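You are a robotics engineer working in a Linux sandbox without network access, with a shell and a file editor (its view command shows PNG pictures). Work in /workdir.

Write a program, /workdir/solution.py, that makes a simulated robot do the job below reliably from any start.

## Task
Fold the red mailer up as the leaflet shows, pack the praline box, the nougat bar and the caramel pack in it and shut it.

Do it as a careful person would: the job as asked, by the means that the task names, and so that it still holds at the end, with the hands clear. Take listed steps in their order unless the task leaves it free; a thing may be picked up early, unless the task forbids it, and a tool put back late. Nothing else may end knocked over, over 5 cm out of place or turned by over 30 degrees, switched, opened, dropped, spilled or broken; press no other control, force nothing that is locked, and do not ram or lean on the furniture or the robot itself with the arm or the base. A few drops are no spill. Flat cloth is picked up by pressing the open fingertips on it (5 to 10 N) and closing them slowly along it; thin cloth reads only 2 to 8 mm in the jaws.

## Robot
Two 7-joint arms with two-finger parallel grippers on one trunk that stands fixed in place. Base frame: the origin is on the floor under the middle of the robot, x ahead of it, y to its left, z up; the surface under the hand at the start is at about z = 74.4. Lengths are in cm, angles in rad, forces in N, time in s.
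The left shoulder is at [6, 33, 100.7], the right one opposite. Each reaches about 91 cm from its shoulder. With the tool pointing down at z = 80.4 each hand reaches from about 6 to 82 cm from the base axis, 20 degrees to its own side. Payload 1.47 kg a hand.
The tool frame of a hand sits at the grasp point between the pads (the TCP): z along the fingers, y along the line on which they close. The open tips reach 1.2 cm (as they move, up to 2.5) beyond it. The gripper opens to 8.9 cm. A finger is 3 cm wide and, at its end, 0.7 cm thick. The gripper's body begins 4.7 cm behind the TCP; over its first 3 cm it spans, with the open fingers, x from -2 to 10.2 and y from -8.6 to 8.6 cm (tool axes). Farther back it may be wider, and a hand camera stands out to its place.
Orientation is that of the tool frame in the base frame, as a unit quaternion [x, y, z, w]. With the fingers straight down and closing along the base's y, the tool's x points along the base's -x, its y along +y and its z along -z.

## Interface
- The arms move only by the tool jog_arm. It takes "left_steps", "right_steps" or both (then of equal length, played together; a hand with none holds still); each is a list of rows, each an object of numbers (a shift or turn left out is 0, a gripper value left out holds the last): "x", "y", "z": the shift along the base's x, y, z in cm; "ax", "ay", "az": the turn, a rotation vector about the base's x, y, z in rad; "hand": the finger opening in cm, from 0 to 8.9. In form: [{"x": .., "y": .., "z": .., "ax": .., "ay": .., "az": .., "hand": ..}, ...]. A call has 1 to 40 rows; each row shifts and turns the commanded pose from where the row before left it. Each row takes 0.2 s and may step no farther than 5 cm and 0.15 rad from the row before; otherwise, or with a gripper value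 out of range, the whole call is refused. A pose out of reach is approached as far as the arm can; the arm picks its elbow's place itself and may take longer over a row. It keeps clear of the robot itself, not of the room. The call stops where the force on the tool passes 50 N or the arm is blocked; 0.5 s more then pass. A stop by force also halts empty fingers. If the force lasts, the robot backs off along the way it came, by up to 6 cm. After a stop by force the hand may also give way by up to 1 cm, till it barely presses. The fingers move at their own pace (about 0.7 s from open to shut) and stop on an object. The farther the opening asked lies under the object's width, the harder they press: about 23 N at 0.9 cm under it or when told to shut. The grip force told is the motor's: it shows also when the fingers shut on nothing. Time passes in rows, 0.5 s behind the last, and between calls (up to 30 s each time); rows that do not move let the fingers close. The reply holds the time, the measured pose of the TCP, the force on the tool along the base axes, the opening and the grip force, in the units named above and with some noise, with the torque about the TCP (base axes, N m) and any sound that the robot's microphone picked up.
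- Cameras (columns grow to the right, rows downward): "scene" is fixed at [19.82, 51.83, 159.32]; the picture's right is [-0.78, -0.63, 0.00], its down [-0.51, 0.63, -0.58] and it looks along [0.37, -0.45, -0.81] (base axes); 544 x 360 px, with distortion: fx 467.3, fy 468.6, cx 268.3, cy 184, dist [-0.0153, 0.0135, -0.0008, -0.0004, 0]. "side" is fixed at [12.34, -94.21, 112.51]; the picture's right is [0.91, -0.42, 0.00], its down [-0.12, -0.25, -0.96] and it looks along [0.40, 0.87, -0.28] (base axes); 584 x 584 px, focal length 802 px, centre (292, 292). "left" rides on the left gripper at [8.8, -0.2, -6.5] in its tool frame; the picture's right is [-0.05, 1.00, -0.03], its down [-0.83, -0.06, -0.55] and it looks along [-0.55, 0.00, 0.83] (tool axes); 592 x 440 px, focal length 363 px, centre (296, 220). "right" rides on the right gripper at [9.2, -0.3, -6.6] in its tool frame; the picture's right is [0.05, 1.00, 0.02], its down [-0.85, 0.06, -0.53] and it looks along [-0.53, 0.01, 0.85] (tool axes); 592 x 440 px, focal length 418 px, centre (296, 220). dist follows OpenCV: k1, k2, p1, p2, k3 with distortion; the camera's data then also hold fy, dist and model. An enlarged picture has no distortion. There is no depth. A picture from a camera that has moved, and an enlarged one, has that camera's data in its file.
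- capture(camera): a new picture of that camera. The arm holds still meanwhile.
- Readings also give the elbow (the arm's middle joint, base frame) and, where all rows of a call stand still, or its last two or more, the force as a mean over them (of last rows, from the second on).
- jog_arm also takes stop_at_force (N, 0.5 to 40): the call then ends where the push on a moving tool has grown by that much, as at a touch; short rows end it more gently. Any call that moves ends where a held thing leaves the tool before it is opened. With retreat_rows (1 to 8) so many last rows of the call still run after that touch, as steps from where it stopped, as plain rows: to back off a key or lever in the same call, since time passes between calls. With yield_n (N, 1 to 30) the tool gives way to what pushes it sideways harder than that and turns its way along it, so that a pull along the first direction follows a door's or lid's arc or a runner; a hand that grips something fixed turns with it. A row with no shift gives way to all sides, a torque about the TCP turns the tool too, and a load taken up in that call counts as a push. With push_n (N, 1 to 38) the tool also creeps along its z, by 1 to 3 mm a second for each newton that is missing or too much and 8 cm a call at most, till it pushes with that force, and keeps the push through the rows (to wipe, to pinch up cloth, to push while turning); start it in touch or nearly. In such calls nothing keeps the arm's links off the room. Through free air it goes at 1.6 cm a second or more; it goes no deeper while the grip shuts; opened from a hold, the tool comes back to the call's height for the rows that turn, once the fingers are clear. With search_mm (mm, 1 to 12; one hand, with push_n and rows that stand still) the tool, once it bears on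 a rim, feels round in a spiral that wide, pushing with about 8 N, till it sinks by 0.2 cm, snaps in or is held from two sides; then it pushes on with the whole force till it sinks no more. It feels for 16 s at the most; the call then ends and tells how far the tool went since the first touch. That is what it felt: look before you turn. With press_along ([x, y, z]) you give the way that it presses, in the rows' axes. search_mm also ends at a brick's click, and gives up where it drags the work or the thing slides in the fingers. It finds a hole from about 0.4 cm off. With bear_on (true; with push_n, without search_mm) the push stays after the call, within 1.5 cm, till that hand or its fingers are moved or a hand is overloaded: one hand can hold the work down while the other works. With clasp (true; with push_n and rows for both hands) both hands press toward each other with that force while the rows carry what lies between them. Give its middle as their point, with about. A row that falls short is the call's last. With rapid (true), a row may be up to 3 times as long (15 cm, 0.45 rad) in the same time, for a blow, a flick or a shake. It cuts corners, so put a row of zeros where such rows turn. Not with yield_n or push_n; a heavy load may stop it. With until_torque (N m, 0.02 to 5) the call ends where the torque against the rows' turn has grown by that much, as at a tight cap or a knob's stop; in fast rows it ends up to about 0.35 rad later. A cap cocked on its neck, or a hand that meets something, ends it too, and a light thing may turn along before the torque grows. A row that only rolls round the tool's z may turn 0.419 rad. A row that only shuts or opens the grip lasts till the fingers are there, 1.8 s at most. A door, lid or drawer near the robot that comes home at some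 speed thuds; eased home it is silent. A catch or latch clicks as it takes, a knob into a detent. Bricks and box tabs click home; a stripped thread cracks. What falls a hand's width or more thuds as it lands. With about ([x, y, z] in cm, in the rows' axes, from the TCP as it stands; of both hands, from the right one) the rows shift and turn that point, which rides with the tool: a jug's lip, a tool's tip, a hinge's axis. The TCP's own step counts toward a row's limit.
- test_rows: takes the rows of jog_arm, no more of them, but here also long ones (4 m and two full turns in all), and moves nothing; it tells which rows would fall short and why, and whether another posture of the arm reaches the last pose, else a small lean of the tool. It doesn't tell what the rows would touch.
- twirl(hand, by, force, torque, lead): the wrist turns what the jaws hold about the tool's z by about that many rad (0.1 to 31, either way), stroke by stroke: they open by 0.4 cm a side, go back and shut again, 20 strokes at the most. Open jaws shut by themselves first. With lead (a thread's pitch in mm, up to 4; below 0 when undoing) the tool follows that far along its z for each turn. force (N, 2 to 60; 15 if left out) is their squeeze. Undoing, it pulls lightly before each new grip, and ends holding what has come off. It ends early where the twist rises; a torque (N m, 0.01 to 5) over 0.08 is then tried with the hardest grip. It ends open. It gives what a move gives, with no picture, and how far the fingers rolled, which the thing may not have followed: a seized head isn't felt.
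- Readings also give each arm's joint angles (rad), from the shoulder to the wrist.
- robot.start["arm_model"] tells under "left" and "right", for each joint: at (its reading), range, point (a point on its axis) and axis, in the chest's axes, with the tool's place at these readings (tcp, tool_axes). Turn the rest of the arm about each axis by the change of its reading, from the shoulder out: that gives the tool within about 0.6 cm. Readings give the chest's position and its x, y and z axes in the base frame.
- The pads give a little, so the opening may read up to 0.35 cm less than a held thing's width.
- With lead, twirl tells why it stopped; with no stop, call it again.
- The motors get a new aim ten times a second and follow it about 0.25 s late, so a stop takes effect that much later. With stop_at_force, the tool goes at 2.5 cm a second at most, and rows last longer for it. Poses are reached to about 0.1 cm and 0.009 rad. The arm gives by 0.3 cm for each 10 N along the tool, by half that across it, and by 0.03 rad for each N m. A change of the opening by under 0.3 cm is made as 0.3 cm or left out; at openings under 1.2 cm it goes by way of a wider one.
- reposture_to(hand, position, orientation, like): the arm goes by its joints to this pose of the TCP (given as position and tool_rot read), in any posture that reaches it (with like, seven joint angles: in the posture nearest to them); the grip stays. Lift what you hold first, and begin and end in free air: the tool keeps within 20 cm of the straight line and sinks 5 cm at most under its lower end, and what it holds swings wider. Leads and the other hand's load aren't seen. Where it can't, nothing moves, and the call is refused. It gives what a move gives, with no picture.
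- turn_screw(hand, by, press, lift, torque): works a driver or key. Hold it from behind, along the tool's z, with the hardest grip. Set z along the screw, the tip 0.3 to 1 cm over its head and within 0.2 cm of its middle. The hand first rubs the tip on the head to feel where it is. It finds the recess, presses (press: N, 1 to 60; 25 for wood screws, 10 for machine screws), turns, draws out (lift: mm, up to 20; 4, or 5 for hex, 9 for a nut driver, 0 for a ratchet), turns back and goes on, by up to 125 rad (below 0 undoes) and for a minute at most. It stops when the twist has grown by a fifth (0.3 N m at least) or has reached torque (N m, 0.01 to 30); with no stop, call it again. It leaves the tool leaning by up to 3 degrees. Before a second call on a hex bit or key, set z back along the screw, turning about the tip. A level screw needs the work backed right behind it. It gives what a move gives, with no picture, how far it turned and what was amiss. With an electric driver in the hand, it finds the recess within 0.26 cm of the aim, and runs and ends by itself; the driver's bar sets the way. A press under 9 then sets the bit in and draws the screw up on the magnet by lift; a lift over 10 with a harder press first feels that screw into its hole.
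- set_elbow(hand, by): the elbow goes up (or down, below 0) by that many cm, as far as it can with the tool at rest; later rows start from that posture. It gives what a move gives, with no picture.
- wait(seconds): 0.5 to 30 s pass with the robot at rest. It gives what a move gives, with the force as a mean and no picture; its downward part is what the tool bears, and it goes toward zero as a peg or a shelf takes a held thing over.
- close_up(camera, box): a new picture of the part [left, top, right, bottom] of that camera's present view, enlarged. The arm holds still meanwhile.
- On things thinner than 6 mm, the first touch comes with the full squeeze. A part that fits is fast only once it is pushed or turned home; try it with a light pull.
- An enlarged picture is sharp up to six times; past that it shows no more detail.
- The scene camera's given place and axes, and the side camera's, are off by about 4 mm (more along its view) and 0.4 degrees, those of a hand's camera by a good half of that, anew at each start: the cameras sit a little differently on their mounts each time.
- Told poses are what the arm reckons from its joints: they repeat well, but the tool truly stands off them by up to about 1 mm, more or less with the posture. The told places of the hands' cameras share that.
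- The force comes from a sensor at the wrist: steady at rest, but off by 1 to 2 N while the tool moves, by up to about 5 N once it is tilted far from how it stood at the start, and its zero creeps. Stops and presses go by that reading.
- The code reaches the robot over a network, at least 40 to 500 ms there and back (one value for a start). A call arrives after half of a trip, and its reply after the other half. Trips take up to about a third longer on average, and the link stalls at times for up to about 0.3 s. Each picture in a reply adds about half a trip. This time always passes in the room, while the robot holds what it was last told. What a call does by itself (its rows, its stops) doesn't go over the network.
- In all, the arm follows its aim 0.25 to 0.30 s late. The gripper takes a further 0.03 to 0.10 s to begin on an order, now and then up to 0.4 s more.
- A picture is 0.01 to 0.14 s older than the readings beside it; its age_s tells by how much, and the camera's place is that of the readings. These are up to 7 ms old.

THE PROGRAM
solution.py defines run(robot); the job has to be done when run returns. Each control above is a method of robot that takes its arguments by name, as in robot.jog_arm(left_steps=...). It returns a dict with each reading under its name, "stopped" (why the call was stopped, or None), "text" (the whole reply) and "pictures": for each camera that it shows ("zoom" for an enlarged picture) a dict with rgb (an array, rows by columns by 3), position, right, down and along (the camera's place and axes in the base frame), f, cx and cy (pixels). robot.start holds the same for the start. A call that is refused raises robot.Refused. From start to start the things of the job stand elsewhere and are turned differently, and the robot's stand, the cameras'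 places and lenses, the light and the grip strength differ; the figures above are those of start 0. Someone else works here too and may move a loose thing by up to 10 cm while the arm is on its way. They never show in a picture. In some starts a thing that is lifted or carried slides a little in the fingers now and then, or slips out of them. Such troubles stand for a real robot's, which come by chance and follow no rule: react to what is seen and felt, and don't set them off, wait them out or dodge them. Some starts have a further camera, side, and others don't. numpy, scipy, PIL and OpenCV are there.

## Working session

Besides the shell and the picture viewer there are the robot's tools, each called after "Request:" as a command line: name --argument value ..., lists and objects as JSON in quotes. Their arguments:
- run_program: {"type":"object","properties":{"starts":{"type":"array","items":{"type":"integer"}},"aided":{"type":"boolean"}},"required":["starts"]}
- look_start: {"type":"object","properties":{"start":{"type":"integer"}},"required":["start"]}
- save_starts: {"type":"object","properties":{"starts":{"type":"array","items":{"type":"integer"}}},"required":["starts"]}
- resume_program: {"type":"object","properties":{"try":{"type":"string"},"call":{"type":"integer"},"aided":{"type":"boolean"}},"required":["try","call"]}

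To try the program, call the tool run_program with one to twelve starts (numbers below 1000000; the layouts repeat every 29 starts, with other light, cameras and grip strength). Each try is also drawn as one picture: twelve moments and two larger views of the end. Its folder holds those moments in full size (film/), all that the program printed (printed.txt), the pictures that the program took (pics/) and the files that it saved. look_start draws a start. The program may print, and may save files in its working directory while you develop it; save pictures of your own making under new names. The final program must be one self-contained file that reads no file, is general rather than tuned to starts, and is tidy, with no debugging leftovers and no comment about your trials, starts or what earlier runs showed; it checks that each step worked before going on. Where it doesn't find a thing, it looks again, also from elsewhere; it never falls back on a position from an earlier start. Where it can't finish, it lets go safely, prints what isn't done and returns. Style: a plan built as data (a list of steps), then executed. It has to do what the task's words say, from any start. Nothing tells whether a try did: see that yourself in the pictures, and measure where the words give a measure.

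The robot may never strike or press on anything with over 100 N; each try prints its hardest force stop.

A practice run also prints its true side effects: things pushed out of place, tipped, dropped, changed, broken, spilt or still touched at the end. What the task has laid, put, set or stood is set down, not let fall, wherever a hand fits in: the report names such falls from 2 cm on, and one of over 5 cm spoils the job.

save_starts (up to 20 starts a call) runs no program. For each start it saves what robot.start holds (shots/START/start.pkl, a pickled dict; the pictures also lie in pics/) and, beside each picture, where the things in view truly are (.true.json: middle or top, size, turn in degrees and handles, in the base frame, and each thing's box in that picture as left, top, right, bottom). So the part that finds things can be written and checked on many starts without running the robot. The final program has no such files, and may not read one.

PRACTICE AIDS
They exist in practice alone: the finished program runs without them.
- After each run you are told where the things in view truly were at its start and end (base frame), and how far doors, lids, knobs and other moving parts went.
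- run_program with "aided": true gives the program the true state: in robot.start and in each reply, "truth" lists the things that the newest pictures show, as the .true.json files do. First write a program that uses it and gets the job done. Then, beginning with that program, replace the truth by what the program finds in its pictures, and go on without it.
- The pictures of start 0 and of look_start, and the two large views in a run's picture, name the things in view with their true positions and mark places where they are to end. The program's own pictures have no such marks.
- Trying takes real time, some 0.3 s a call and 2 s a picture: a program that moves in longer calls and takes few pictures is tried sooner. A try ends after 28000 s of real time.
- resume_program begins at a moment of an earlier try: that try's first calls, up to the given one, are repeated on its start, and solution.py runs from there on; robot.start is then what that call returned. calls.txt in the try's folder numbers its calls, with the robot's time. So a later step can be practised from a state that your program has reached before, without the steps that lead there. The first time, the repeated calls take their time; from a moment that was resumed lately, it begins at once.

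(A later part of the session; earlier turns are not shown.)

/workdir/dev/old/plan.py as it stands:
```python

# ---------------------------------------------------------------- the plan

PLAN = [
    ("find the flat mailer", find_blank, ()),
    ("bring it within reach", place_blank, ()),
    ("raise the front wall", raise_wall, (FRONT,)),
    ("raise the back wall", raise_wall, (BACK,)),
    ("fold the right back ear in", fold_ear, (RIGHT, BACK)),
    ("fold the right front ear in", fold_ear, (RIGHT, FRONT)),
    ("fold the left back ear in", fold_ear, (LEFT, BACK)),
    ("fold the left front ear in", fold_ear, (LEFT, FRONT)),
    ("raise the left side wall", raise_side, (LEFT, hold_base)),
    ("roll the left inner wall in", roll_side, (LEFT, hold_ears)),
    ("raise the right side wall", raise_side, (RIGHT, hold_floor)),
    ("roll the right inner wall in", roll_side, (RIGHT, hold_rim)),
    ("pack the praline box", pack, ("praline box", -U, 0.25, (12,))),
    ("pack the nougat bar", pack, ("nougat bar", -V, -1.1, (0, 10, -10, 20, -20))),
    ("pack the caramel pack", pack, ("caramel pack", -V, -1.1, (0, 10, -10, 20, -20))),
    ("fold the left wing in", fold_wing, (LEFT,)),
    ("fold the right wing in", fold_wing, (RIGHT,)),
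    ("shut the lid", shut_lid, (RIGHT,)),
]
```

```bash
cd /workdir; cat dev/see.py dev/plan.py dev/stub.py
```

```text
# ---------------------------------------------------------------- seeing the mailer

def traced(*corners):
    """Pairs of close points along edges of the mailer's left half; the card lies to the left of their direction."""
    return np.array([(a + t * (b - a), a + t * (b - a) + 0.05 * unit(b - a))
                     for a, b in itertools.pairwise(np.array([(*corner, CARD)[:3] for corner in corners]))
                     for t in np.linspace(0, 1, int(np.linalg.norm(b - a) / 0.45) + 2)[1:-1]]).reshape(-1, 2, 3)


def on_side(h, edges):
    return edges if h == LEFT else edges[:, ::-1] * (1, -1, 1)


HALF_BLANK = traced((30.55, 0), (30.55, 6.4), (29.15, 7.75), (23.9, 7.75), (21.5, 14.2), (17.85, 14.2), (14.9, 12.05),
                    (13.5, 10.1), (12.55, 10), (12.4, 12), (11, 14.5), (6.05, 14.5), (6.05, 16.2), (5.65, 16.4),
                    (5.33, 23.6), (-5.33, 23.6), (-5.65, 16.4), (-6.05, 16.2), (-6.05, 14.5), (-11, 14.5),
                    (-12.4, 12), (-12.6, 9.2), (-12.8, 9), (-12.8, 1))
BLANK = np.vstack([on_side(h, HALF_BLANK) for h in NAME])
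HALF_BOX = np.vstack([traced((6, 9.45, 3), (6, 9.32, 0.15), (-5.95, 9.32, 0.15), (-5.95, 9.45, RIM)),
                      traced((-5.66, 8, RIM), (-5.66, 1, RIM)), traced((-5.66, -1, RIM), (-5.66, -7, RIM))])


def fixed_edges(raised, h):
    """The edges on that hand's side that do not depend on how far a crease has sprung back."""
    if ("side", h) in raised:
        return on_side(h, HALF_BOX)
    u, v, _ = HALF_BLANK[:, 0].T
    flat = [(v > 14.6) | (u * end < 0) | (("wall", end) not in raised) for end in (FRONT, BACK)]
    return on_side(h, HALF_BLANK[np.all(flat, 0)])


class View:
    """A hand camera's picture, as logarithms: of its brightness, and of its red and its blue over its green."""

    def __init__(self, picture, mount, table=None):
        logs = np.log(cv2.GaussianBlur(picture["rgb"].astype(np.float32), (0, 0), 0.7) + 6)
        self.light, self.red, self.blue = logs[..., 1], logs[..., 0] - logs[..., 1], logs[..., 2] - logs[..., 1]
        self.position, self.axes = picture["position"], np.transpose([picture[k] for k in ("right", "down", "along")])
        self.focal, self.centre = picture["f"], vec(picture["cx"], picture["cy"])
        self.mount, self.table = mount, table

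    def project(self, points):
        local = ((points - self.position) @ self.axes - self.mount[:3]) @ Rot.from_rotvec(self.mount[3:]).as_matrix()
        return self.centre + self.focal * local[..., :2] / np.maximum(local[..., 2:], 1)

    def across(self, edges, offsets):
        """For each edge, the pixels that lie so many cm outside it, and their direction."""
        pixels = self.project(edges)
        outward = unit(pixels[..., 1, ::-1] - pixels[..., 0, ::-1]) * (-1, 1)
        scale = self.focal / np.linalg.norm(edges[..., :1, :] - self.position, axis=-1, keepdims=True)
        return pixels[..., :1, :] + scale * np.reshape(offsets, (-1, 1)) * outward[..., None, :], outward

    def contrast(self, edges):
        """The share of the edges that have red inside and none outside."""
        inside, outside = np.moveaxis(sample(self.red, self.across(edges, (-1, 1))[0]), -1, 0)
        return np.mean((inside > RED) & (inside - outside > 0.3), -1)

    def surroundings(self, edges):
        """The red and the blue of the lighter half of what lies outside the edges."""
        light, red, blue = (sample(image, self.across(edges, 1.5)[0]) for image in (self.light, self.red, self.blue))
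        lit = light > np.nanmedian(light) - 0.2
        return np.median(red[lit]), np.median(blue[lit])

    def borders(self, edges, reach):
        """Where the red ends near each edge: which edges show that, the pixels and the outward directions."""
        pixels, outward = self.across(edges, np.arange(-reach - 0.3, reach + 0.301, 0.02))
        profile = np.clip(sample(self.red, pixels), 0.1, 1.1)
        fall = -np.nan_to_num(ndimage.gaussian_filter1d(profile, 7, order=1, mode="nearest"))
        best = fall.argmax(1)
        clear = (fall.max(1) > 0.011) & (best >= 15) & (best < fall.shape[1] - 15)
        return clear, pixels[clear, best[clear]], outward[clear]


def sample(image, pixels):
    """The picture's values at these pixels, NaN outside it."""
    return ndimage.map_coordinates(image, np.moveaxis(pixels[..., ::-1], -1, 0), np.float32, order=1, cval=np.nan)


def search(view, edges, frame, reach, turns):
    """The place on a grid round the frame at which the edges fit the picture best."""
    shifts = np.array(list(itertools.product(*[np.arange(-reach, reach + 0.1, 1.25)] * 2, [0])))
    scores = [view.contrast(frame.moved(0, 0, yaw).to_base(edges[::len(edges) // 80 + 1]) + shifts[:, None, None])
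              - 0.004 * np.linalg.norm(shifts, axis=1) - 0.001 * abs(yaw) for yaw in turns]
    i, j = np.unravel_index(np.argmax(scores), np.shape(scores))
    return Frame(frame.origin + shifts[j], frame.yaw + turns[i])


def fit(views, edges, frame, mounts=(), height_doubt=0.0):
    """Lays the edges on the pictures, correcting the given camera mounts; gives the frame and the least share met."""
    doubts = np.r_[3, 3, 10, height_doubt, np.tile(MOUNT_DOUBT, len(mounts))]

    def adopt(values):
        values = values * doubts
        for mount, value in zip(mounts, values[4:].reshape(-1, 6)):
            mount[:] = value
        return frame.moved(*values[:4])

    def misses(values):
        points = adopt(values).to_base(edges[:, 0])
        return [((view.project(points[clear]) - pixels) * outward).sum(1)
                for view, (clear, pixels, outward) in zip(views, found)]

    def costs(values):
        miss = np.concatenate(misses(values))
        return np.r_[np.sign(miss) * np.sqrt(np.log1p((miss / (3 * reach)) ** 2)), 2 * values]

    best = np.zeros(len(doubts))
    for reach in (2, 1, 0.7, 0.7) if mounts else (1.3, 1, 0.6, 0.35, 0.3):
        found = [view.borders(adopt(best).to_base(edges), reach) for view in views]
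        best = least_squares(costs, best).x
    place = adopt(best)
    in_sight = [np.isfinite(sample(view.red, view.project(place.to_base(edges[:, 0])))).sum() for view in views]
    return place, min(np.sum(np.abs(miss) < 2) / max(count, 0.7 * len(edges)) for miss, count in zip(misses(best), in_sight))


# ---------------------------------------------------------------- seeing the sweets

def wrapping(view, sweet, margin=1.0):
    """The pixels that have the colour of that sweet's wrapping, judged against the table's."""
    red, blue = view.red - view.table[0], view.blue - view.table[1]
    shine = np.interp(view.light - np.percentile(view.light, 70), (-2, 0, 2), (-0.4, 0, 1.2))
    return {"blue": (blue - red > 0.3 * margin) & (view.blue > -0.17) & (view.red < 0.3),
            "green": (red < -0.16 * margin) & (view.red < 0.03) & (view.blue < -0.15),
            "yellow": (shine - blue > 0.33 * margin) & (view.blue < -0.45) & (np.abs(view.red - 0.27) < 0.33),
            }[sweet.colour]


def wrapping_at_box(view, sweet):
    """The same against the red card: there yellow may be dull in the shade, or look green where it is overexposed."""
    if sweet.colour == "yellow":
        return wrapping(view, sweet) | (view.blue < -0.3) & (view.red < -0.7 * view.blue)
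    return wrapping(view, sweet) & (view.light < 5.4)


def grid(first, second, height, step):
    return np.stack(np.meshgrid(np.arange(*first, step), np.arange(*second, step), [height]), -1)[:, :, 0]


def top_face(corners, eye):
    """The middle, direction, length and width of a sweet's top, from an outline that may take in its sides."""
    short, long = sorted(np.diff(corners[:3], axis=0), key=np.linalg.norm)
    middle, sizes = corners.mean(0) * (1, 1, 0), []
    for side in (long, short):
        aside, size = (eye - middle) @ unit(side), np.linalg.norm(side)
        flank = max(abs(aside) - size / 2, 0) * SWEET_HEIGHT / (eye[2] - SWEET_HEIGHT)
        middle = middle - np.sign(aside) * flank / 2 * unit(side)
        sizes.append(size - flank - 0.08)
    return middle, unit(long), *sizes


def outlines(mask):
    """The large patches of a mask, with their lettering filled in."""
    mask = mask.astype(np.uint8)
    for how, size in ((cv2.MORPH_CLOSE, 5), (cv2.MORPH_OPEN, 9)):
        mask = cv2.morphologyEx(mask, how, cv2.getStructuringElement(cv2.MORPH_ELLIPSE, (size, size)))
        patches, _ = cv2.findContours(mask, cv2.RETR_EXTERNAL, cv2.CHAIN_APPROX_SIMPLE)
        cv2.fillPoly(mask, patches, 1)
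    return [patch for patch in patches if cv2.contourArea(patch) > 1000]


def spot_sweet(view, frame, sweet, slack, margin):
    """The top face of the patch that looks most like the sweet, or None; the slack is for its proportions."""
    eye = frame.from_base(view.position)
    plane = grid((-45, 45), (-45, 45), SWEET_HEIGHT, 0.1) + eye * (1, 1, 0)
    best, least = None, 1.0
    for patch in outlines(sample(wrapping(view, sweet, margin), view.project(frame.to_base(plane))) > 0.5):
        box = cv2.minAreaRect(patch)
        middle, axis, length, width = top_face(plane[0, 0] + 0.1 * np.c_[cv2.boxPoints(box), np.zeros(4)], eye)
        to_scale = length * sweet.width / sweet.length
        unlike = max(abs(length / sweet.length - 1) / 0.2, abs(to_scale - width) / slack,
                     (1 - cv2.contourArea(patch) / np.prod(box[1])) / 0.3)
        if unlike < least:
            best, least = (middle, axis, length, (width + to_scale) / 2), unlike
    return best


def slippage(view, sweet, length, middle, along):
    """How far the sweet has slid lengthwise in the fingers, judged by its end; 0 if its colour does not show."""
    strip = grid((1.5, 9), (-1, 1), 0, 0.05)
    share = sample(wrapping_at_box(view, sweet), view.project(Frame(middle, bearing(along)).to_base(strip))).mean(0)
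    end = strip[0, np.nancumsum(share - 0.3).argmax(), 0] + 0.15
    return end - length / 2 if end > 2 else 0.0


class Job(Arms):
    """The arms and their cameras, with what is known of the mailer."""

    def __init__(self, robot):
        super().__init__(robot, WORKPLACE)
        self.mounts, self.tables = {h: np.zeros(6) for h in NAME}, {}
        self.holds, self.raised = {}, set()

    def view(self, h):
        return View(self.robot.capture(camera=NAME[h])["pictures"][NAME[h]], self.mounts[h], self.tables.get(h))

    def look(self, h, share=0.6):
        """Takes the mailer's place from a new picture; tells whether that share of its edges is there."""
        view, edges = self.view(h), fixed_edges(self.raised, h)
        frame, met = fit([view], edges, search(view, edges, self.frame, 12.5, range(-24, 25, 4)))
        if met > share:
            self.frame = frame
        st(self, 'look %s %.2f' % (NAME[h], met))
        return met > share

    def covered(self, view, mask, points):
        """Which of these places the mask covers in the picture."""
        return sample(mask, view.project(self.frame.to_base(points))) > 0.5

    def sees_card(self, h, points):
        view = self.view(h)
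        st(self, 'card %.2f' % self.covered(view, view.red > RED, points).mean())
        return self.covered(view, view.red > RED, points).mean() > 0.35

# ---------------------------------------------------------------- the plan

PRALINES, NOUGAT, CARAMELS = Sweet("blue", 10, 5.4), Sweet("yellow", 11, 3.45), Sweet("green", 8.6, 4.65)
PLAN = [
    ("find the flat mailer", find_blank, ()),
    ("bring it within reach", place_blank, ()),
    ("raise the front wall", raise_wall, (FRONT,)),
    ("raise the back wall", raise_wall, (BACK,)),
    ("fold the right back ear in", fold_ear, (RIGHT, BACK)),
    ("fold the right front ear in", fold_ear, (RIGHT, FRONT)),
    ("fold the left back ear in", fold_ear, (LEFT, BACK)),
    ("fold the left front ear in", fold_ear, (LEFT, FRONT)),
    ("raise the left side wall", raise_side, (LEFT, hold_base)),
    ("roll the left inner wall in", roll_side, (LEFT, hold_ears)),
    ("raise the right side wall", raise_side, (RIGHT, hold_floor)),
    ("roll the right inner wall in", roll_side, (RIGHT, hold_rim)),
    ("bring the box within reach", place_box, (LEFT,)),
    ("pack the praline box", pack, (PRALINES, -U, vec(0.25, 0, 0.3), (12,))),
    ("pack the nougat bar", pack, (NOUGAT, -V, vec(-1.1, 0, 1.9), (0, 10, -10, 20, -20))),
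    ("pack the caramel pack", pack, (CARAMELS, -V, vec(-1.1, 0, 3.5), (0, 10, -10, 20, -20))),
    ("fold the left wing in", fold_wing, (LEFT,)),
    ("fold the right wing in", fold_wing, (RIGHT,)),
    ("clear the way for the wings", tidy_pile, (RIGHT, CARAMELS, vec(-1.1, 0, 3.5))),
    ("shut the lid", shut_lid, (RIGHT,)),
]


def stand_back(job):
    """Lets go of whatever is held and takes both hands out of the way."""
    job.carrying, job.holds = False, {}
    for h in sorted(NAME, key=lambda h: -job.place(h)[2]):
        for action in (release, park):
            try:
                action(job, h)
            except (Trouble, job.robot.Refused) as trouble:
                print(f"The {NAME[h]} hand could not stand back: {trouble}")


def attempt(job, what, step, arguments):
    for _ in range(TRIES):
        try:
            st(job, '==' + what)
            step(job, *arguments)
            return True
        except (Trouble, job.robot.Refused) as trouble:
            st(job, 'TROUBLE %s' % trouble, LEFT, RIGHT)
            print(f"Could not {what}: {trouble}")
            stand_back(job)
    return False


def run(robot):
    job = Job(robot)
    for done, step in enumerate(PLAN):
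        if not attempt(job, *step):
            print("Not done:", "; ".join(what for what, _, _ in PLAN[done:]))
            return
    print("The mailer is folded, packed and shut.")
import pickle,builtins,traceback
np.set_printoptions(precision=2,suppress=True,linewidth=200)
_f=open('log.txt','w')
def log(*k): builtins.print(*k,file=_f,flush=True)
MODEL={'left': {'at': [0.65956, -0.14137, 0.05306, 1.85598, 0.00716, 1.42576, -2.43107], 'range': [[-3.05433, 3.05433], [-2.02458, 2.05949], [-3.05433, 3.05433], [-0.05236, 3.15905], [-3.05433, 3.05433], [-1.65806, 3.10669], [-3.05433, 3.05433]], 'point': [[6.0, 33.0, 0.0], [6.0, 33.0, 0.0], [2.74, 35.53, 29.01], [6.67, 32.13, 29.75], [33.15, 9.24, 32.5], [33.15, 9.24, 32.5], [38.92, 4.27, 22.81]], 'axis': [[0.0, 0.0, -1.0], [0.6128, 0.7903, 0.0], [0.1114, -0.0864, -0.99], [0.6534, 0.7569, 0.0075], [-0.7498, 0.6459, 0.1434], [0.6527, 0.7576, 0.0004], [-0.0012, 0.0005, 1.0]], 'slides': [False, False, False, False, False, False, False], 'tcp': [38.94, 4.27, 7.83], 'tool_axes': [[-1.0, 0.0006, -0.0012], [0.0006, 1.0, -0.0005], [0.0012, -0.0005, -1.0]]}, 'right': {'at': [-1.13307, -0.60772, 0.67911, 2.18864, 0.36861, 1.45805, 2.54836], 'range': [[-3.05433, 3.05433], [-2.02458, 2.05949], [-3.05433, 3.05433], [-0.05236, 3.15905], [-3.05433, 3.05433], [-1.65806, 3.10669], [-3.05433, 3.05433]], 'point': [[6.0, -33.0, 0.0], [6.0, -33.0, 0.0], [-1.09, -17.85, 24.06], [3.32, -19.49, 26.39], [33.8, -36.6, 29.68], [33.8, -36.6, 29.68], [40.1, -40.84, 19.97]], 'axis': [[0.0, 0.0, 1.0], [0.9057, 0.4239, 0.0], [-0.242, 0.5171, 0.821], [0.4861, 0.7969, -0.3586], [0.8247, -0.5541, -0.1135], [0.5577, 0.8301, -0.0007], [-0.0012, 0.0, -1.0]], 'slides': [False, False, False, False, False, False, False], 'tcp': [40.08, -40.84, 4.99], 'tool_axes':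 [[-1.0, -0.0017, 0.0012], [-0.0017, 1.0, 0.0], [-0.0012, 0.0, -1.0]]}}
def _T(a):
    a.seen.update({t['name']:t for t in a.reply.get('truth',[])})
    return {t['name']:t for t in a.reply.get('truth',[])}
def ang(a):
    T={''.join(w[0] for w in n.split()[2:]).upper():t['now'] for n,t in _T(a).items() if 'now' in t and 'mailer' in n}
    return ' '.join('%s=%.0f'%(n,T[n]) for n in sorted(T) if abs(T[n])>2.6 and (abs(T[n]-90)>4.6 or n in('L','TF','LLW','RLW')))
def where(a):
    m=_T(a).get('red mailer')
    if not m: return ''
    return '%s %.0f/%.0f'%(a.frame.from_base(m['centre']).round(1),(m['yaw']+90-a.frame.yaw+90)%180-90,m['tilt'])
def st(a,name,*hs,idle=0):
    if name[:2]=='==': a.step=name[2:]; return log('==',a.step,a.robot.n,round(a.reply['t']))
    if name.startswith('tight') and name.endswith('0.30 '): return
    if name.startswith('TROUBLE'):
        log('  joints',a.joints(1),a.joints(-1),a.place(1),a.place(-1))
        for c in('side','scene'):
            try: a.robot.capture(camera=c)
            except Exception: pass
    if name.startswith(('item','laid','slid')) and a.step[9:] in _T(a):
        t=a.seen[a.step[9:]]; name+=' true %s %s %s'%(t['centre'] if name[0]=='i' else a.frame.from_base(t['centre']).round(1),t['yaw'],t['size'][:2])
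    log(' ',name,' '.join('%s F%s w%.2f'%(NAME[h][0],(a.force(h)-idle).round(1),a.width(h)) for h in hs),where(a),ang(a))
class Spy:
    def __init__(s,r): s.r=r; s.start={'arm_model':MODEL,**r.start}; s.Refused=r.Refused; s.n=0
    def __getattr__(s,k):
        def f(**w):
            rep=getattr(s.r,k)(**w); s.n+=1
            extra=[l[:260] for l in rep['text'].split('\n') if not l.startswith(('t:','left_','right_','chest','left joints','right joints','stops so far')) and 'as much as was asked' not in l]
            if extra and k!='capture': log('   !',s.n,k,[x.replace('; the commanded pose is now the measured one','').replace('the held thing left the tool','LEFT').replace('stopped in ','') for x in extra],[n[0] for n in w if 'steps' in n],rep.get('left_wrist_force'),rep.get('right_wrist_force'),[(t['centre'][:2],t['yaw']) for t in rep.get('truth',[]) if t['name']=='red mailer'])
            return rep
        return f
Job0=Job
Frame.__repr__=lambda s:'<%.0f,%.0f,%.0f>'%(*s.origin[:2],s.yaw)
class Job(Job0):
    def __init__(s,robot):
        global JOB; JOB=s
        super().__init__(Spy(robot)); s.seen={}; s.pics=[]; s.step=''; _T(s)
    def joints(s,h): return s.reply[NAME[h]+'_joint angles']
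    def view(s,h):
        r=s.robot.capture(camera=NAME[h]); p=dict(r['pictures'][NAME[h]]); s.reply={**s.reply,'truth':r.get('truth',[])}; _T(s)
        s.pics.append(dict(pic=p,h=h,step=s.step,raised=set(s.raised),truth=dict(s.seen),frame=(s.frame.origin,s.frame.yaw),tool=s.measured(h),width=s.width(h),carry=s.carrying,mounts=s.mounts,tables=s.tables,n=s.robot.n))
        return View(p,s.mounts[h],s.tables.get(h))
def snap(job,*cams):
    for c in cams or ('scene',):
        p=job.robot.capture(camera=c); job.reply={**job.reply,'truth':p.get('truth',[])}; p=p['pictures'][c]
        if c in('left','right'): continue
        d=job.frame.to_base((0,0,6))-p['position']; z=d@p['along']; x=p['cx']+p['f']*(d@p['right'])/z; y=p['cy']+p['f']*(d@p['down'])/z; r=p['f']*17/z
        job.robot.close_up(camera=c,box=[int(max(0,x-r)),int(max(0,y-r*.75)),int(min(p['rgb'].shape[1],x+r)),int(min(p['rgb'].shape[0],y+r*.75))])
run0=run
def guarded(f):
    try: f()
    except Exception: builtins.print('CRASH'); log(traceback.format_exc()[-1200:])
    log('STATE',dict(mounts={h:m.round(4).tolist() for h,m in JOB.mounts.items()},tables={h:np.round(t,2).tolist() for h,t in JOB.tables.items()},z=round(JOB.frame.origin[2],2)))
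    pickle.dump(JOB.pics,open('pics.pkl','wb'))
def run(robot): guarded(lambda:run0(robot))
def resumed(robot,raised=(),holds={}):
    job=Job(robot); job.mounts={h:np.array(m) for h,m in STATE['mounts'].items()}; job.tables=STATE['tables']
    if 'red mailer' not in job.seen: snap(job,'left','right'); _T(job)
    m=job.seen['red mailer']; job.frame=Frame((*m['centre'][:2],STATE['z']),m['yaw']%180-90); job.raised=set(raised); job.holds=dict(holds)
    return job
def execute(job,steps):
    for s in steps:
        if not attempt(job,*s): return log('GAVE UP')
WALLS=[('wall',1),('wall',-1)]
def exact(keys):
    global ang
    def ang(a):
        T={''.join(w[0] for w in n.split()[2:]).upper():t['now'] for n,t in _T(a).items() if 'now' in t and 'mailer' in n}
        return ' '.join('%s=%.1f'%(n,T[n]) for n in keys.split() if n in T)
```

```bash
cd /workdir; sed -n 1,370p dev/fold.py
```

```text
# ---------------------------------------------------------------- standing by and holding

def standby(h, u=-2):
    """Beside the mailer, with its near side in the camera's view."""
    return vec(u, 22 * h, CRUISE), facing(h * V), WIDE


def hover(job, h, point, height):
    """Brings that hand's camera to where it looks straight down on the point."""
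    def pose(roll):
        axes = leaning(heading(bearing(point - job.shoulder(h)) + roll), -32)
        return vec(*point[:2], height) - axes @ (9, 0, -6.5), axes, WIDE

    job.travel(h, pose(job.easiest((0, -45 * h, -90 * h, -120 * h, 90 * h), lambda roll: [(h, [pose(roll)])])))


def let_go(job, h, opening):
    job.grip(h, opening)
    job.move(h, [backed(job.shifted(h))], slack=3)


def release(job, h):
    if job.place(h)[2] < 20:
        let_go(job, h, job.width(h) + 1.5)


def park(job, h):
    if job.holds.pop(h, None) is hold_wall:
        let_go(job, h, 3)
    if np.linalg.norm(job.place(h) - job.aloft(h, standby(h))[0]) > 2:
        job.travel(h, standby(h))


def press_on(job, h, point, lean, opening, force):
    job.travel(h, tips_at(point + 1.3 * W, facing(h * V, v=lean * h), opening))
    require(job.touch(h, -2.1 * W, step=0.15), "there is no card under the holding hand")
    job.bear_down(h, force)


def hold_base(job, h):
    press_on(job, h, vec(0, 3 * h, CARD), 20, 5, 26)


def hold_floor(job, h):
    press_on(job, h, vec(0, 0.5 * h, CARD), 20, 0, 26)


def hold_rim(job, h):
    press_on(job, h, vec(-1.6, 9.5 * h, RIM), 9, 5, 26)


def hold_beside_lid(job, h):
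    """Leans well out of the lid's way; so slanted, a harder press would squeeze the box out from under the fingers."""
    press_on(job, h, vec(0, 10.05 * h, RIM), 22, 8, 9)


def side_grip(h):
    return tips_at((-2.2, 8.94 * h, 5.2), facing(-U, u=-10), 4.4)


def hold_wall(job, h, *then):
    """Pinches a finished side wall, which also keeps the box from turning."""
    job.travel(h, side_grip(h), *then)
    require(0.6 < job.grip(h, 0) < 1.5, "the side wall is not between the fingers")


def look_round(job, h):
    for u in (8, -10, -2):
        job.travel(h, lifted(standby(h, u), 42))
        if job.look(h):
            return
    raise Trouble("the mailer is not to be seen as it should be by now")


def locate(job, h):
    """Has that hand find the mailer from beside it, or else from higher up; gives how far it has moved."""
    first = job.frame
    for _ in range(4):
        park(job, h)
        last = job.frame
        if not job.look(h):
            look_round(job, h)
        elif job.frame.distance(last) < 3:
            return job.frame.distance(first)
    raise Trouble("the mailer's place stays uncertain")


def hold(job, h, how):
    """Pins the mailer with one hand, and has the other look where it now lies."""
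    for _ in range(3):
        if job.holds.get(h) is not how:
            if job.holds.get(h) is hold_wall:
                park(job, h)
            locate(job, -h)
            job.holds[h] = how
            how(job, h)
        if locate(job, -h) < 2:
            return
        park(job, h)
    raise Trouble("the mailer does not stay in its place")


def feel_card(job, h, axes):
    """Touches the flat card with the outer finger; gives the height of its upper face."""
    idle = job.force(h)
    require(job.touch(h, -2 * W, step=0.07), "there is no card under the finger")
    return (job.place(h) + pad_offset(axes, WIDE, h * V))[2] + (job.force(h) - idle)[2] / 23


# ---------------------------------------------------------------- finding and placing the blank

def spot_blank(job):
    job.frame = WORKPLACE
    hover(job, RIGHT, vec(0, -38, 0), 55)
    for u, v in ((0, 6), (12, 12), (-8, 0), (10, -6)):
        hover(job, LEFT, vec(u, v, 0), 55)
        view = job.view(LEFT)
        frame, met = fit([view], BLANK, search(view, BLANK, WORKPLACE.moved(u, v, 0), 25, range(-90, 91, 4)), (), 1)
        if met > 0.6:
            return frame
    raise Trouble("the flat mailer is not to be seen")


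def find_blank(job):
    """Finds the flat mailer, and learns from four views of it and a touch how the cameras sit on their mounts."""
    job.frame, views = spot_blank(job), []
    for h in NAME:
        hover(job, h, vec(6, 4 * h, 0), 42)
        views.append(job.view(h))
        job.tables[h] = views[-1].surroundings(job.frame.to_base(BLANK))
        park(job, h)
        views.append(job.view(h))
    axes = facing(U, v=6)
    job.frame, met = fit(views, BLANK, job.frame, job.mounts.values(), 1)
    require(met > 0.6, "the views of the flat mailer do not agree")
    job.travel(LEFT, pad_at((0, 8, CARD + 1.2), axes, WIDE, V))
    level = feel_card(job, LEFT, axes) - CARD - 0.09
    job.frame, _ = fit(views, BLANK, job.frame.moved(0, 0, 0, level), job.mounts.values())
    st(job, 'found %.2f dz %.2f' % (met, level))


def second_side_strokes(job, frame):
    """The right side's strokes, allowing for the way the box creeps while the left side is rolled."""
    return [(RIGHT, job.frame.poses_from(frame.moved(0.7, 0, 4), stroke))
            for stroke in (roll_and_rock(RIGHT), side_stroke(RIGHT))]


def folding_strokes(job, frame):
    """The strokes of folding that ask most of the arms, were the blank to lie there."""
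    strokes = [(h, ear_stroke(h, end)) for h in NAME for end in (BACK, FRONT)] + [(LEFT, side_stroke(LEFT))]
    return second_side_strokes(job, frame) + [(h, job.frame.poses_from(frame, stroke)) for h, stroke in strokes]


def other_places(frame):
    """Places for the blank within the depth of table that it takes up now, the nearest first."""
    def extent(place):
        points = place.to_base(BLANK[:, 0])
        return points[:, 0].min(), points[:, 0].max(), points[:, 1].max()

    near, far, left = extent(frame)
    places = []
    for share, x, y in itertools.product((1, 0.75, 0.5, 0.25, 0), (0, 0.5, 1), (0, 2, 4, 7)):
        low, high, side = extent(Frame((0, 0, 0), share * frame.yaw))
        origin = (1 - x) * (near - low) + x * (far + 1 - high), left - side - y, frame.origin[2]
        places.append(Frame(origin, share * frame.yaw))
    return sorted(places, key=frame.distance)


def drag(job, goal):
    """Slides the blank to the goal with a hand on each side flap; the hands go farther, as they creep on it."""
    shift, angle = 1.15 * job.frame.from_base(goal.origin), 1.3 * (goal.yaw - job.frame.yaw)
    shares = np.linspace(0, 1, int(np.linalg.norm(shift) + abs(angle) / 4) + 3)

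    def slid(pose):
        return [Frame(t * shift, t * angle).poses_to_base([pose])[0] for t in shares]

    for h in NAME:
        job.travel(h, *slid(tips_at((0, 13 * h, 1.4), facing(h * V, v=10 * h), 5)))
        require(job.touch(h, -2 * W), "there is no card under the hand")
    job.move_both({h: [job.shifted(h, -0.6 * W)] * 2 + slid(job.shifted(h, -0.6 * W)) for h in NAME})
    st(job, 'dragged to %s %.0f' % (shift, angle), LEFT, RIGHT)
    job.move_both({h: [job.shifted(h, 3 * W)] for h in NAME}, 1)
    job.frame = goal
    for h in NAME:
        park(job, h)


def place_blank(job):
    """Moves the blank only if the arms cannot do every fold where it lies."""
    goal = None
    for _ in range(3):
        hold(job, LEFT, hold_base)
        if job.leeway(folding_strokes(job, job.frame)) > 0.14:
            return
        goal = goal or job.easiest(other_places(job.frame), partial(folding_strokes, job), 0.24)
        drag(job, goal)


# ---------------------------------------------------------------- getting a flat flap between the fingers

def lift_edge(job, h, hinge, length, push, sink):
    """Raises a flap that lies flat, by the friction of one pad on its cut edge, and goes round that edge."""
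    axes, out = facing(U, v=6 * h), h * V

    def at(radius, angle=0.0, up=0.0):
        return pad_at(on_arc(hinge, out, radius, angle) + up * W, axes, WIDE, out)

    job.descend(h, at(length - 1.4, up=0.9))
    idle = job.force(h)
    level = feel_card(job, h, axes)
    hinge = hinge + (level - CARD) * W
    job.move(h, [at(length - 1.4, up=0.6), at(length + 0.6, up=0.6), at(length + 0.6), at(length + 0.6)], 1)
    st(job, 'level %.2f' % level, h, idle=idle)
    hinge = hinge + (max(0, (job.force(h) - idle)[2] - 0.4) / 23 - sink) * W
    bite = 0.2
    for _ in range(4):
        job.move(h, [at(length - bite)], 0.3)
        felt = (job.force(h) - idle) @ out
        st(job, 'bite %.2f' % bite, h, idle=idle)
        if felt > push - 0.7:
            break
        bite += (push + 0.3 - felt) / 14
    job.move(h, [at(length - bite + 0.3 * bite * sin(t), t) for t in (0.5, 1, 2, 4, 7, 10, *range(15, 71, 5))], 0.7)
    st(job, 'top', h, idle=idle)
    job.move(h, [at(length + 1.0, t) for t in np.linspace(70, 15, 5)], 1.5)


def flap_grip(h, hinge, radius, lean):
    """The pinch on a flap that stands at 65 degrees."""
    return tips_at(on_arc(hinge + CARD / 2 * W, h * V, radius, 65), facing(U, lean, 25 * h), 0)


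def flap_stroke(h, hinge, length, lift):
    """The key poses of raising a flap and then lifting by it."""
    return [pad_at(hinge + (length + out) * h * V + up * W, facing(U, v=lean * h), WIDE, h * V)
            for out, up, lean in ((-1.4, 7, 6), (0.6, 0, 6), (2, 0.5, 25))] + lift + [backed(lift[-1])]


def take_flap(job, h, hinge, length, push, lift):
    """Raises a flat flap on that hand's side and pinches it, ready for the lift."""
    axes, out, grasp = facing(U, v=25 * h), h * V, lift[0]
    across = grasp[1][:, 1] * np.sign(grasp[1][:, 1] @ out)
    stroke = flap_stroke(h, hinge, length, lift)
    job.travel(h, *stroke)
    for extra, sink in ((0, 0), (1.5, 0.06), (1.5, 0.13), (3, 0)):
        lift_edge(job, h, hinge, length, push + extra, sink)
        job.move(h, [pad_at(on_arc(hinge + CARD / 2 * W, out, length, t) + 1.3 * axes[:, 2], axes, 4, out)
                     for t in np.linspace(16.5, 63.5, 8)], 1)
        job.move(h, [(grasp[0] - (g - CARD) / 2 * across, grasp[1], g) for g in (4, 3.3, 2.6, 1.9, 1.3)], 0.6)
        job.move(h, [grasp] * 4)
        st(job, 'taken', h)
        if has_card(job, h):
            return
        job.move(h, [job.shifted(h, 5 * W), stroke[0]], 1.5)
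    raise Trouble("the flap does not come off the table")


def has_card(job, h):
    return 0.12 < job.width(h) < 0.8


# ---------------------------------------------------------------- front and back wall

def ear_hinge(h, end):
    return vec(9.5 * end, 9.0 * h, 0)


def with_wall(pose, end, angle):
    return swung(pose, vec(5.9 * end, 0, CARD / 2), -end * V, angle)


def wall_grip(h, end, angle, opening=0):
    """A pinch on the front wall's top or on the back wall's flat ear, with that wall at the angle."""
    v, slant = (4, 10) if end == FRONT else (12.4, 39)
    upright = facing(h * V, v=slant * h)
    point, axes, _ = with_wall(tips_at((5.9 * end, v * h, 4), upright, 0), end, angle - 90)
    if end == FRONT and angle < 90:
        return point + (axes - upright)[:, 2], upright, opening
    return point, axes, opening


def wall_ways(end):
    """The ways to raise a wall: which hand lifts it, leaning how far, and up to which angle."""
    ways = itertools.product((end, -end), (70, 60, 80), (25, 35, 15))
    return [(h, lean, top) for h, top, lean in ways if top - lean <= 45]


def wall_lift(end, h, lean, top):
    grasp = flap_grip(h, ear_hinge(h, end), 1.8, lean * end)
    return [with_wall(grasp, end, t) for t in range(0, top + 1, 5)]


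def wall_strokes(end, h, lean, top):
    first, bent, last = (wall_grip(-h, end, angle, 3.6) for angle in (top, 133, 84))
    return [(h, flap_stroke(h, ear_hinge(h, end), 5.45, wall_lift(end, h, lean, top)[::2])),
            (-h, [backed(first, 6), first, bent, last, backed(last)])]


def raise_wall(job, end):
    """One hand lifts the wall by an ear; the other takes it over and bends it well past upright, so that it stays."""
    h, lean, top = way = job.easiest(wall_ways(end), lambda way: wall_strokes(end, *way))
    lift, takeover = wall_lift(end, h, lean, top), dict(wall_strokes(end, *way))[-h]
    hold(job, -h, hold_base)
    take_flap(job, h, ear_hinge(h, end), 5.45, 5, lift)
    job.raised.add(("wall", end))
    job.move(h, lift, 1)
    st(job, 'up', h)
    require(has_card(job, h), "the ear slid out of the fingers")
    del job.holds[-h]
    job.travel(-h, *takeover)
    job.move(-h, [takeover[1]], 1)
    job.grip(-h, 0)
    st(job, 'both', -h, h)
    require(job.width(-h) > 0.12, "the wall is not between the fingers")
    let_go(job, h, 5)
    st(job, 'one', -h, h)
    park(job, h)
    job.move(-h, [wall_grip(-h, end, t) for t in np.linspace(top, 133, 14)])
    st(job, 'over', -h)
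    require(has_card(job, -h), "the wall slid out of the fingers")
    job.wait(12)
    job.move(-h, [wall_grip(-h, end, t) for t in np.linspace(133, 84, 10)])
    let_go(job, -h, 3)


# ---------------------------------------------------------------- ears and wings

def behind_flap(h, end, hinge, radius, angle, axes):
    """The shut fingers against the back of a flap that turns about an upright crease."""
    along = cos(angle) * h * V - sin(angle) * end * U
    push = -sin(angle) * h * V - cos(angle) * end * U
    bulk = 1.6 * abs(axes[:, 0] @ push) + 0.7 * abs(axes[:, 1] @ push) + CARD / 2
    return tips_at(hinge + radius * along - bulk * push, axes, 0)


def ear_pose(h, end, angle, wide=0):
    leans = ((10, -15, -25), (30, 27, 20)) if end == BACK else ((6, 10, 15), (3, 10, 20))
    u, v = (np.interp(angle, (0, 60, 155), lean) for lean in leans)
    hinge = vec(6.1 * end, 9.0 * h, np.interp(angle, (0, 45), (2.8, 2.4)) + wide / 4)
    return behind_flap(h, end, hinge, np.interp(angle, (0, 45), (5, 4.2)) + wide, angle, facing(h * V, u, v * h))


def wing_pose(h, angle, wide=0):
    axes = facing(h * V, np.interp(angle, (0, 60, 155), (5, -5, -28)), 18 * h)
    return behind_flap(h, BACK, vec(5.9, 8.2 * h, 12.3), 4.6 + wide, angle, axes)


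def sweep_stroke(pose_at, first, last):
    """From beside a flap round behind it, along with it, and back till it no longer follows."""
    arc = [pose_at(t) for t in np.linspace(first, last, 22)]
    return [pose_at(first + 5, 4)] + arc + [(pose_at(t)[0], arc[-1][1], 0) for t in np.linspace(last, 70, 8)]


def ear_stroke(h, end):
    return sweep_stroke(partial(ear_pose, h, end), -20 if end == BACK else -32, 168)


def wing_stroke(h):
    return sweep_stroke(partial(wing_pose, h), -18, 182)


def sweep(job, h, stroke):
    """Sweeps a flap round and holds it there so that the crease sets."""
    job.travel(h, *stroke)
    job.move(h, stroke[1:2])
    require(not job.move(h, stroke[1:-8], 1, stop_at_force=15), "the flap is caught")
    job.wait(11)
    st(job, 'swept', h)
    job.move(h, stroke[-8:], 1.5)
```

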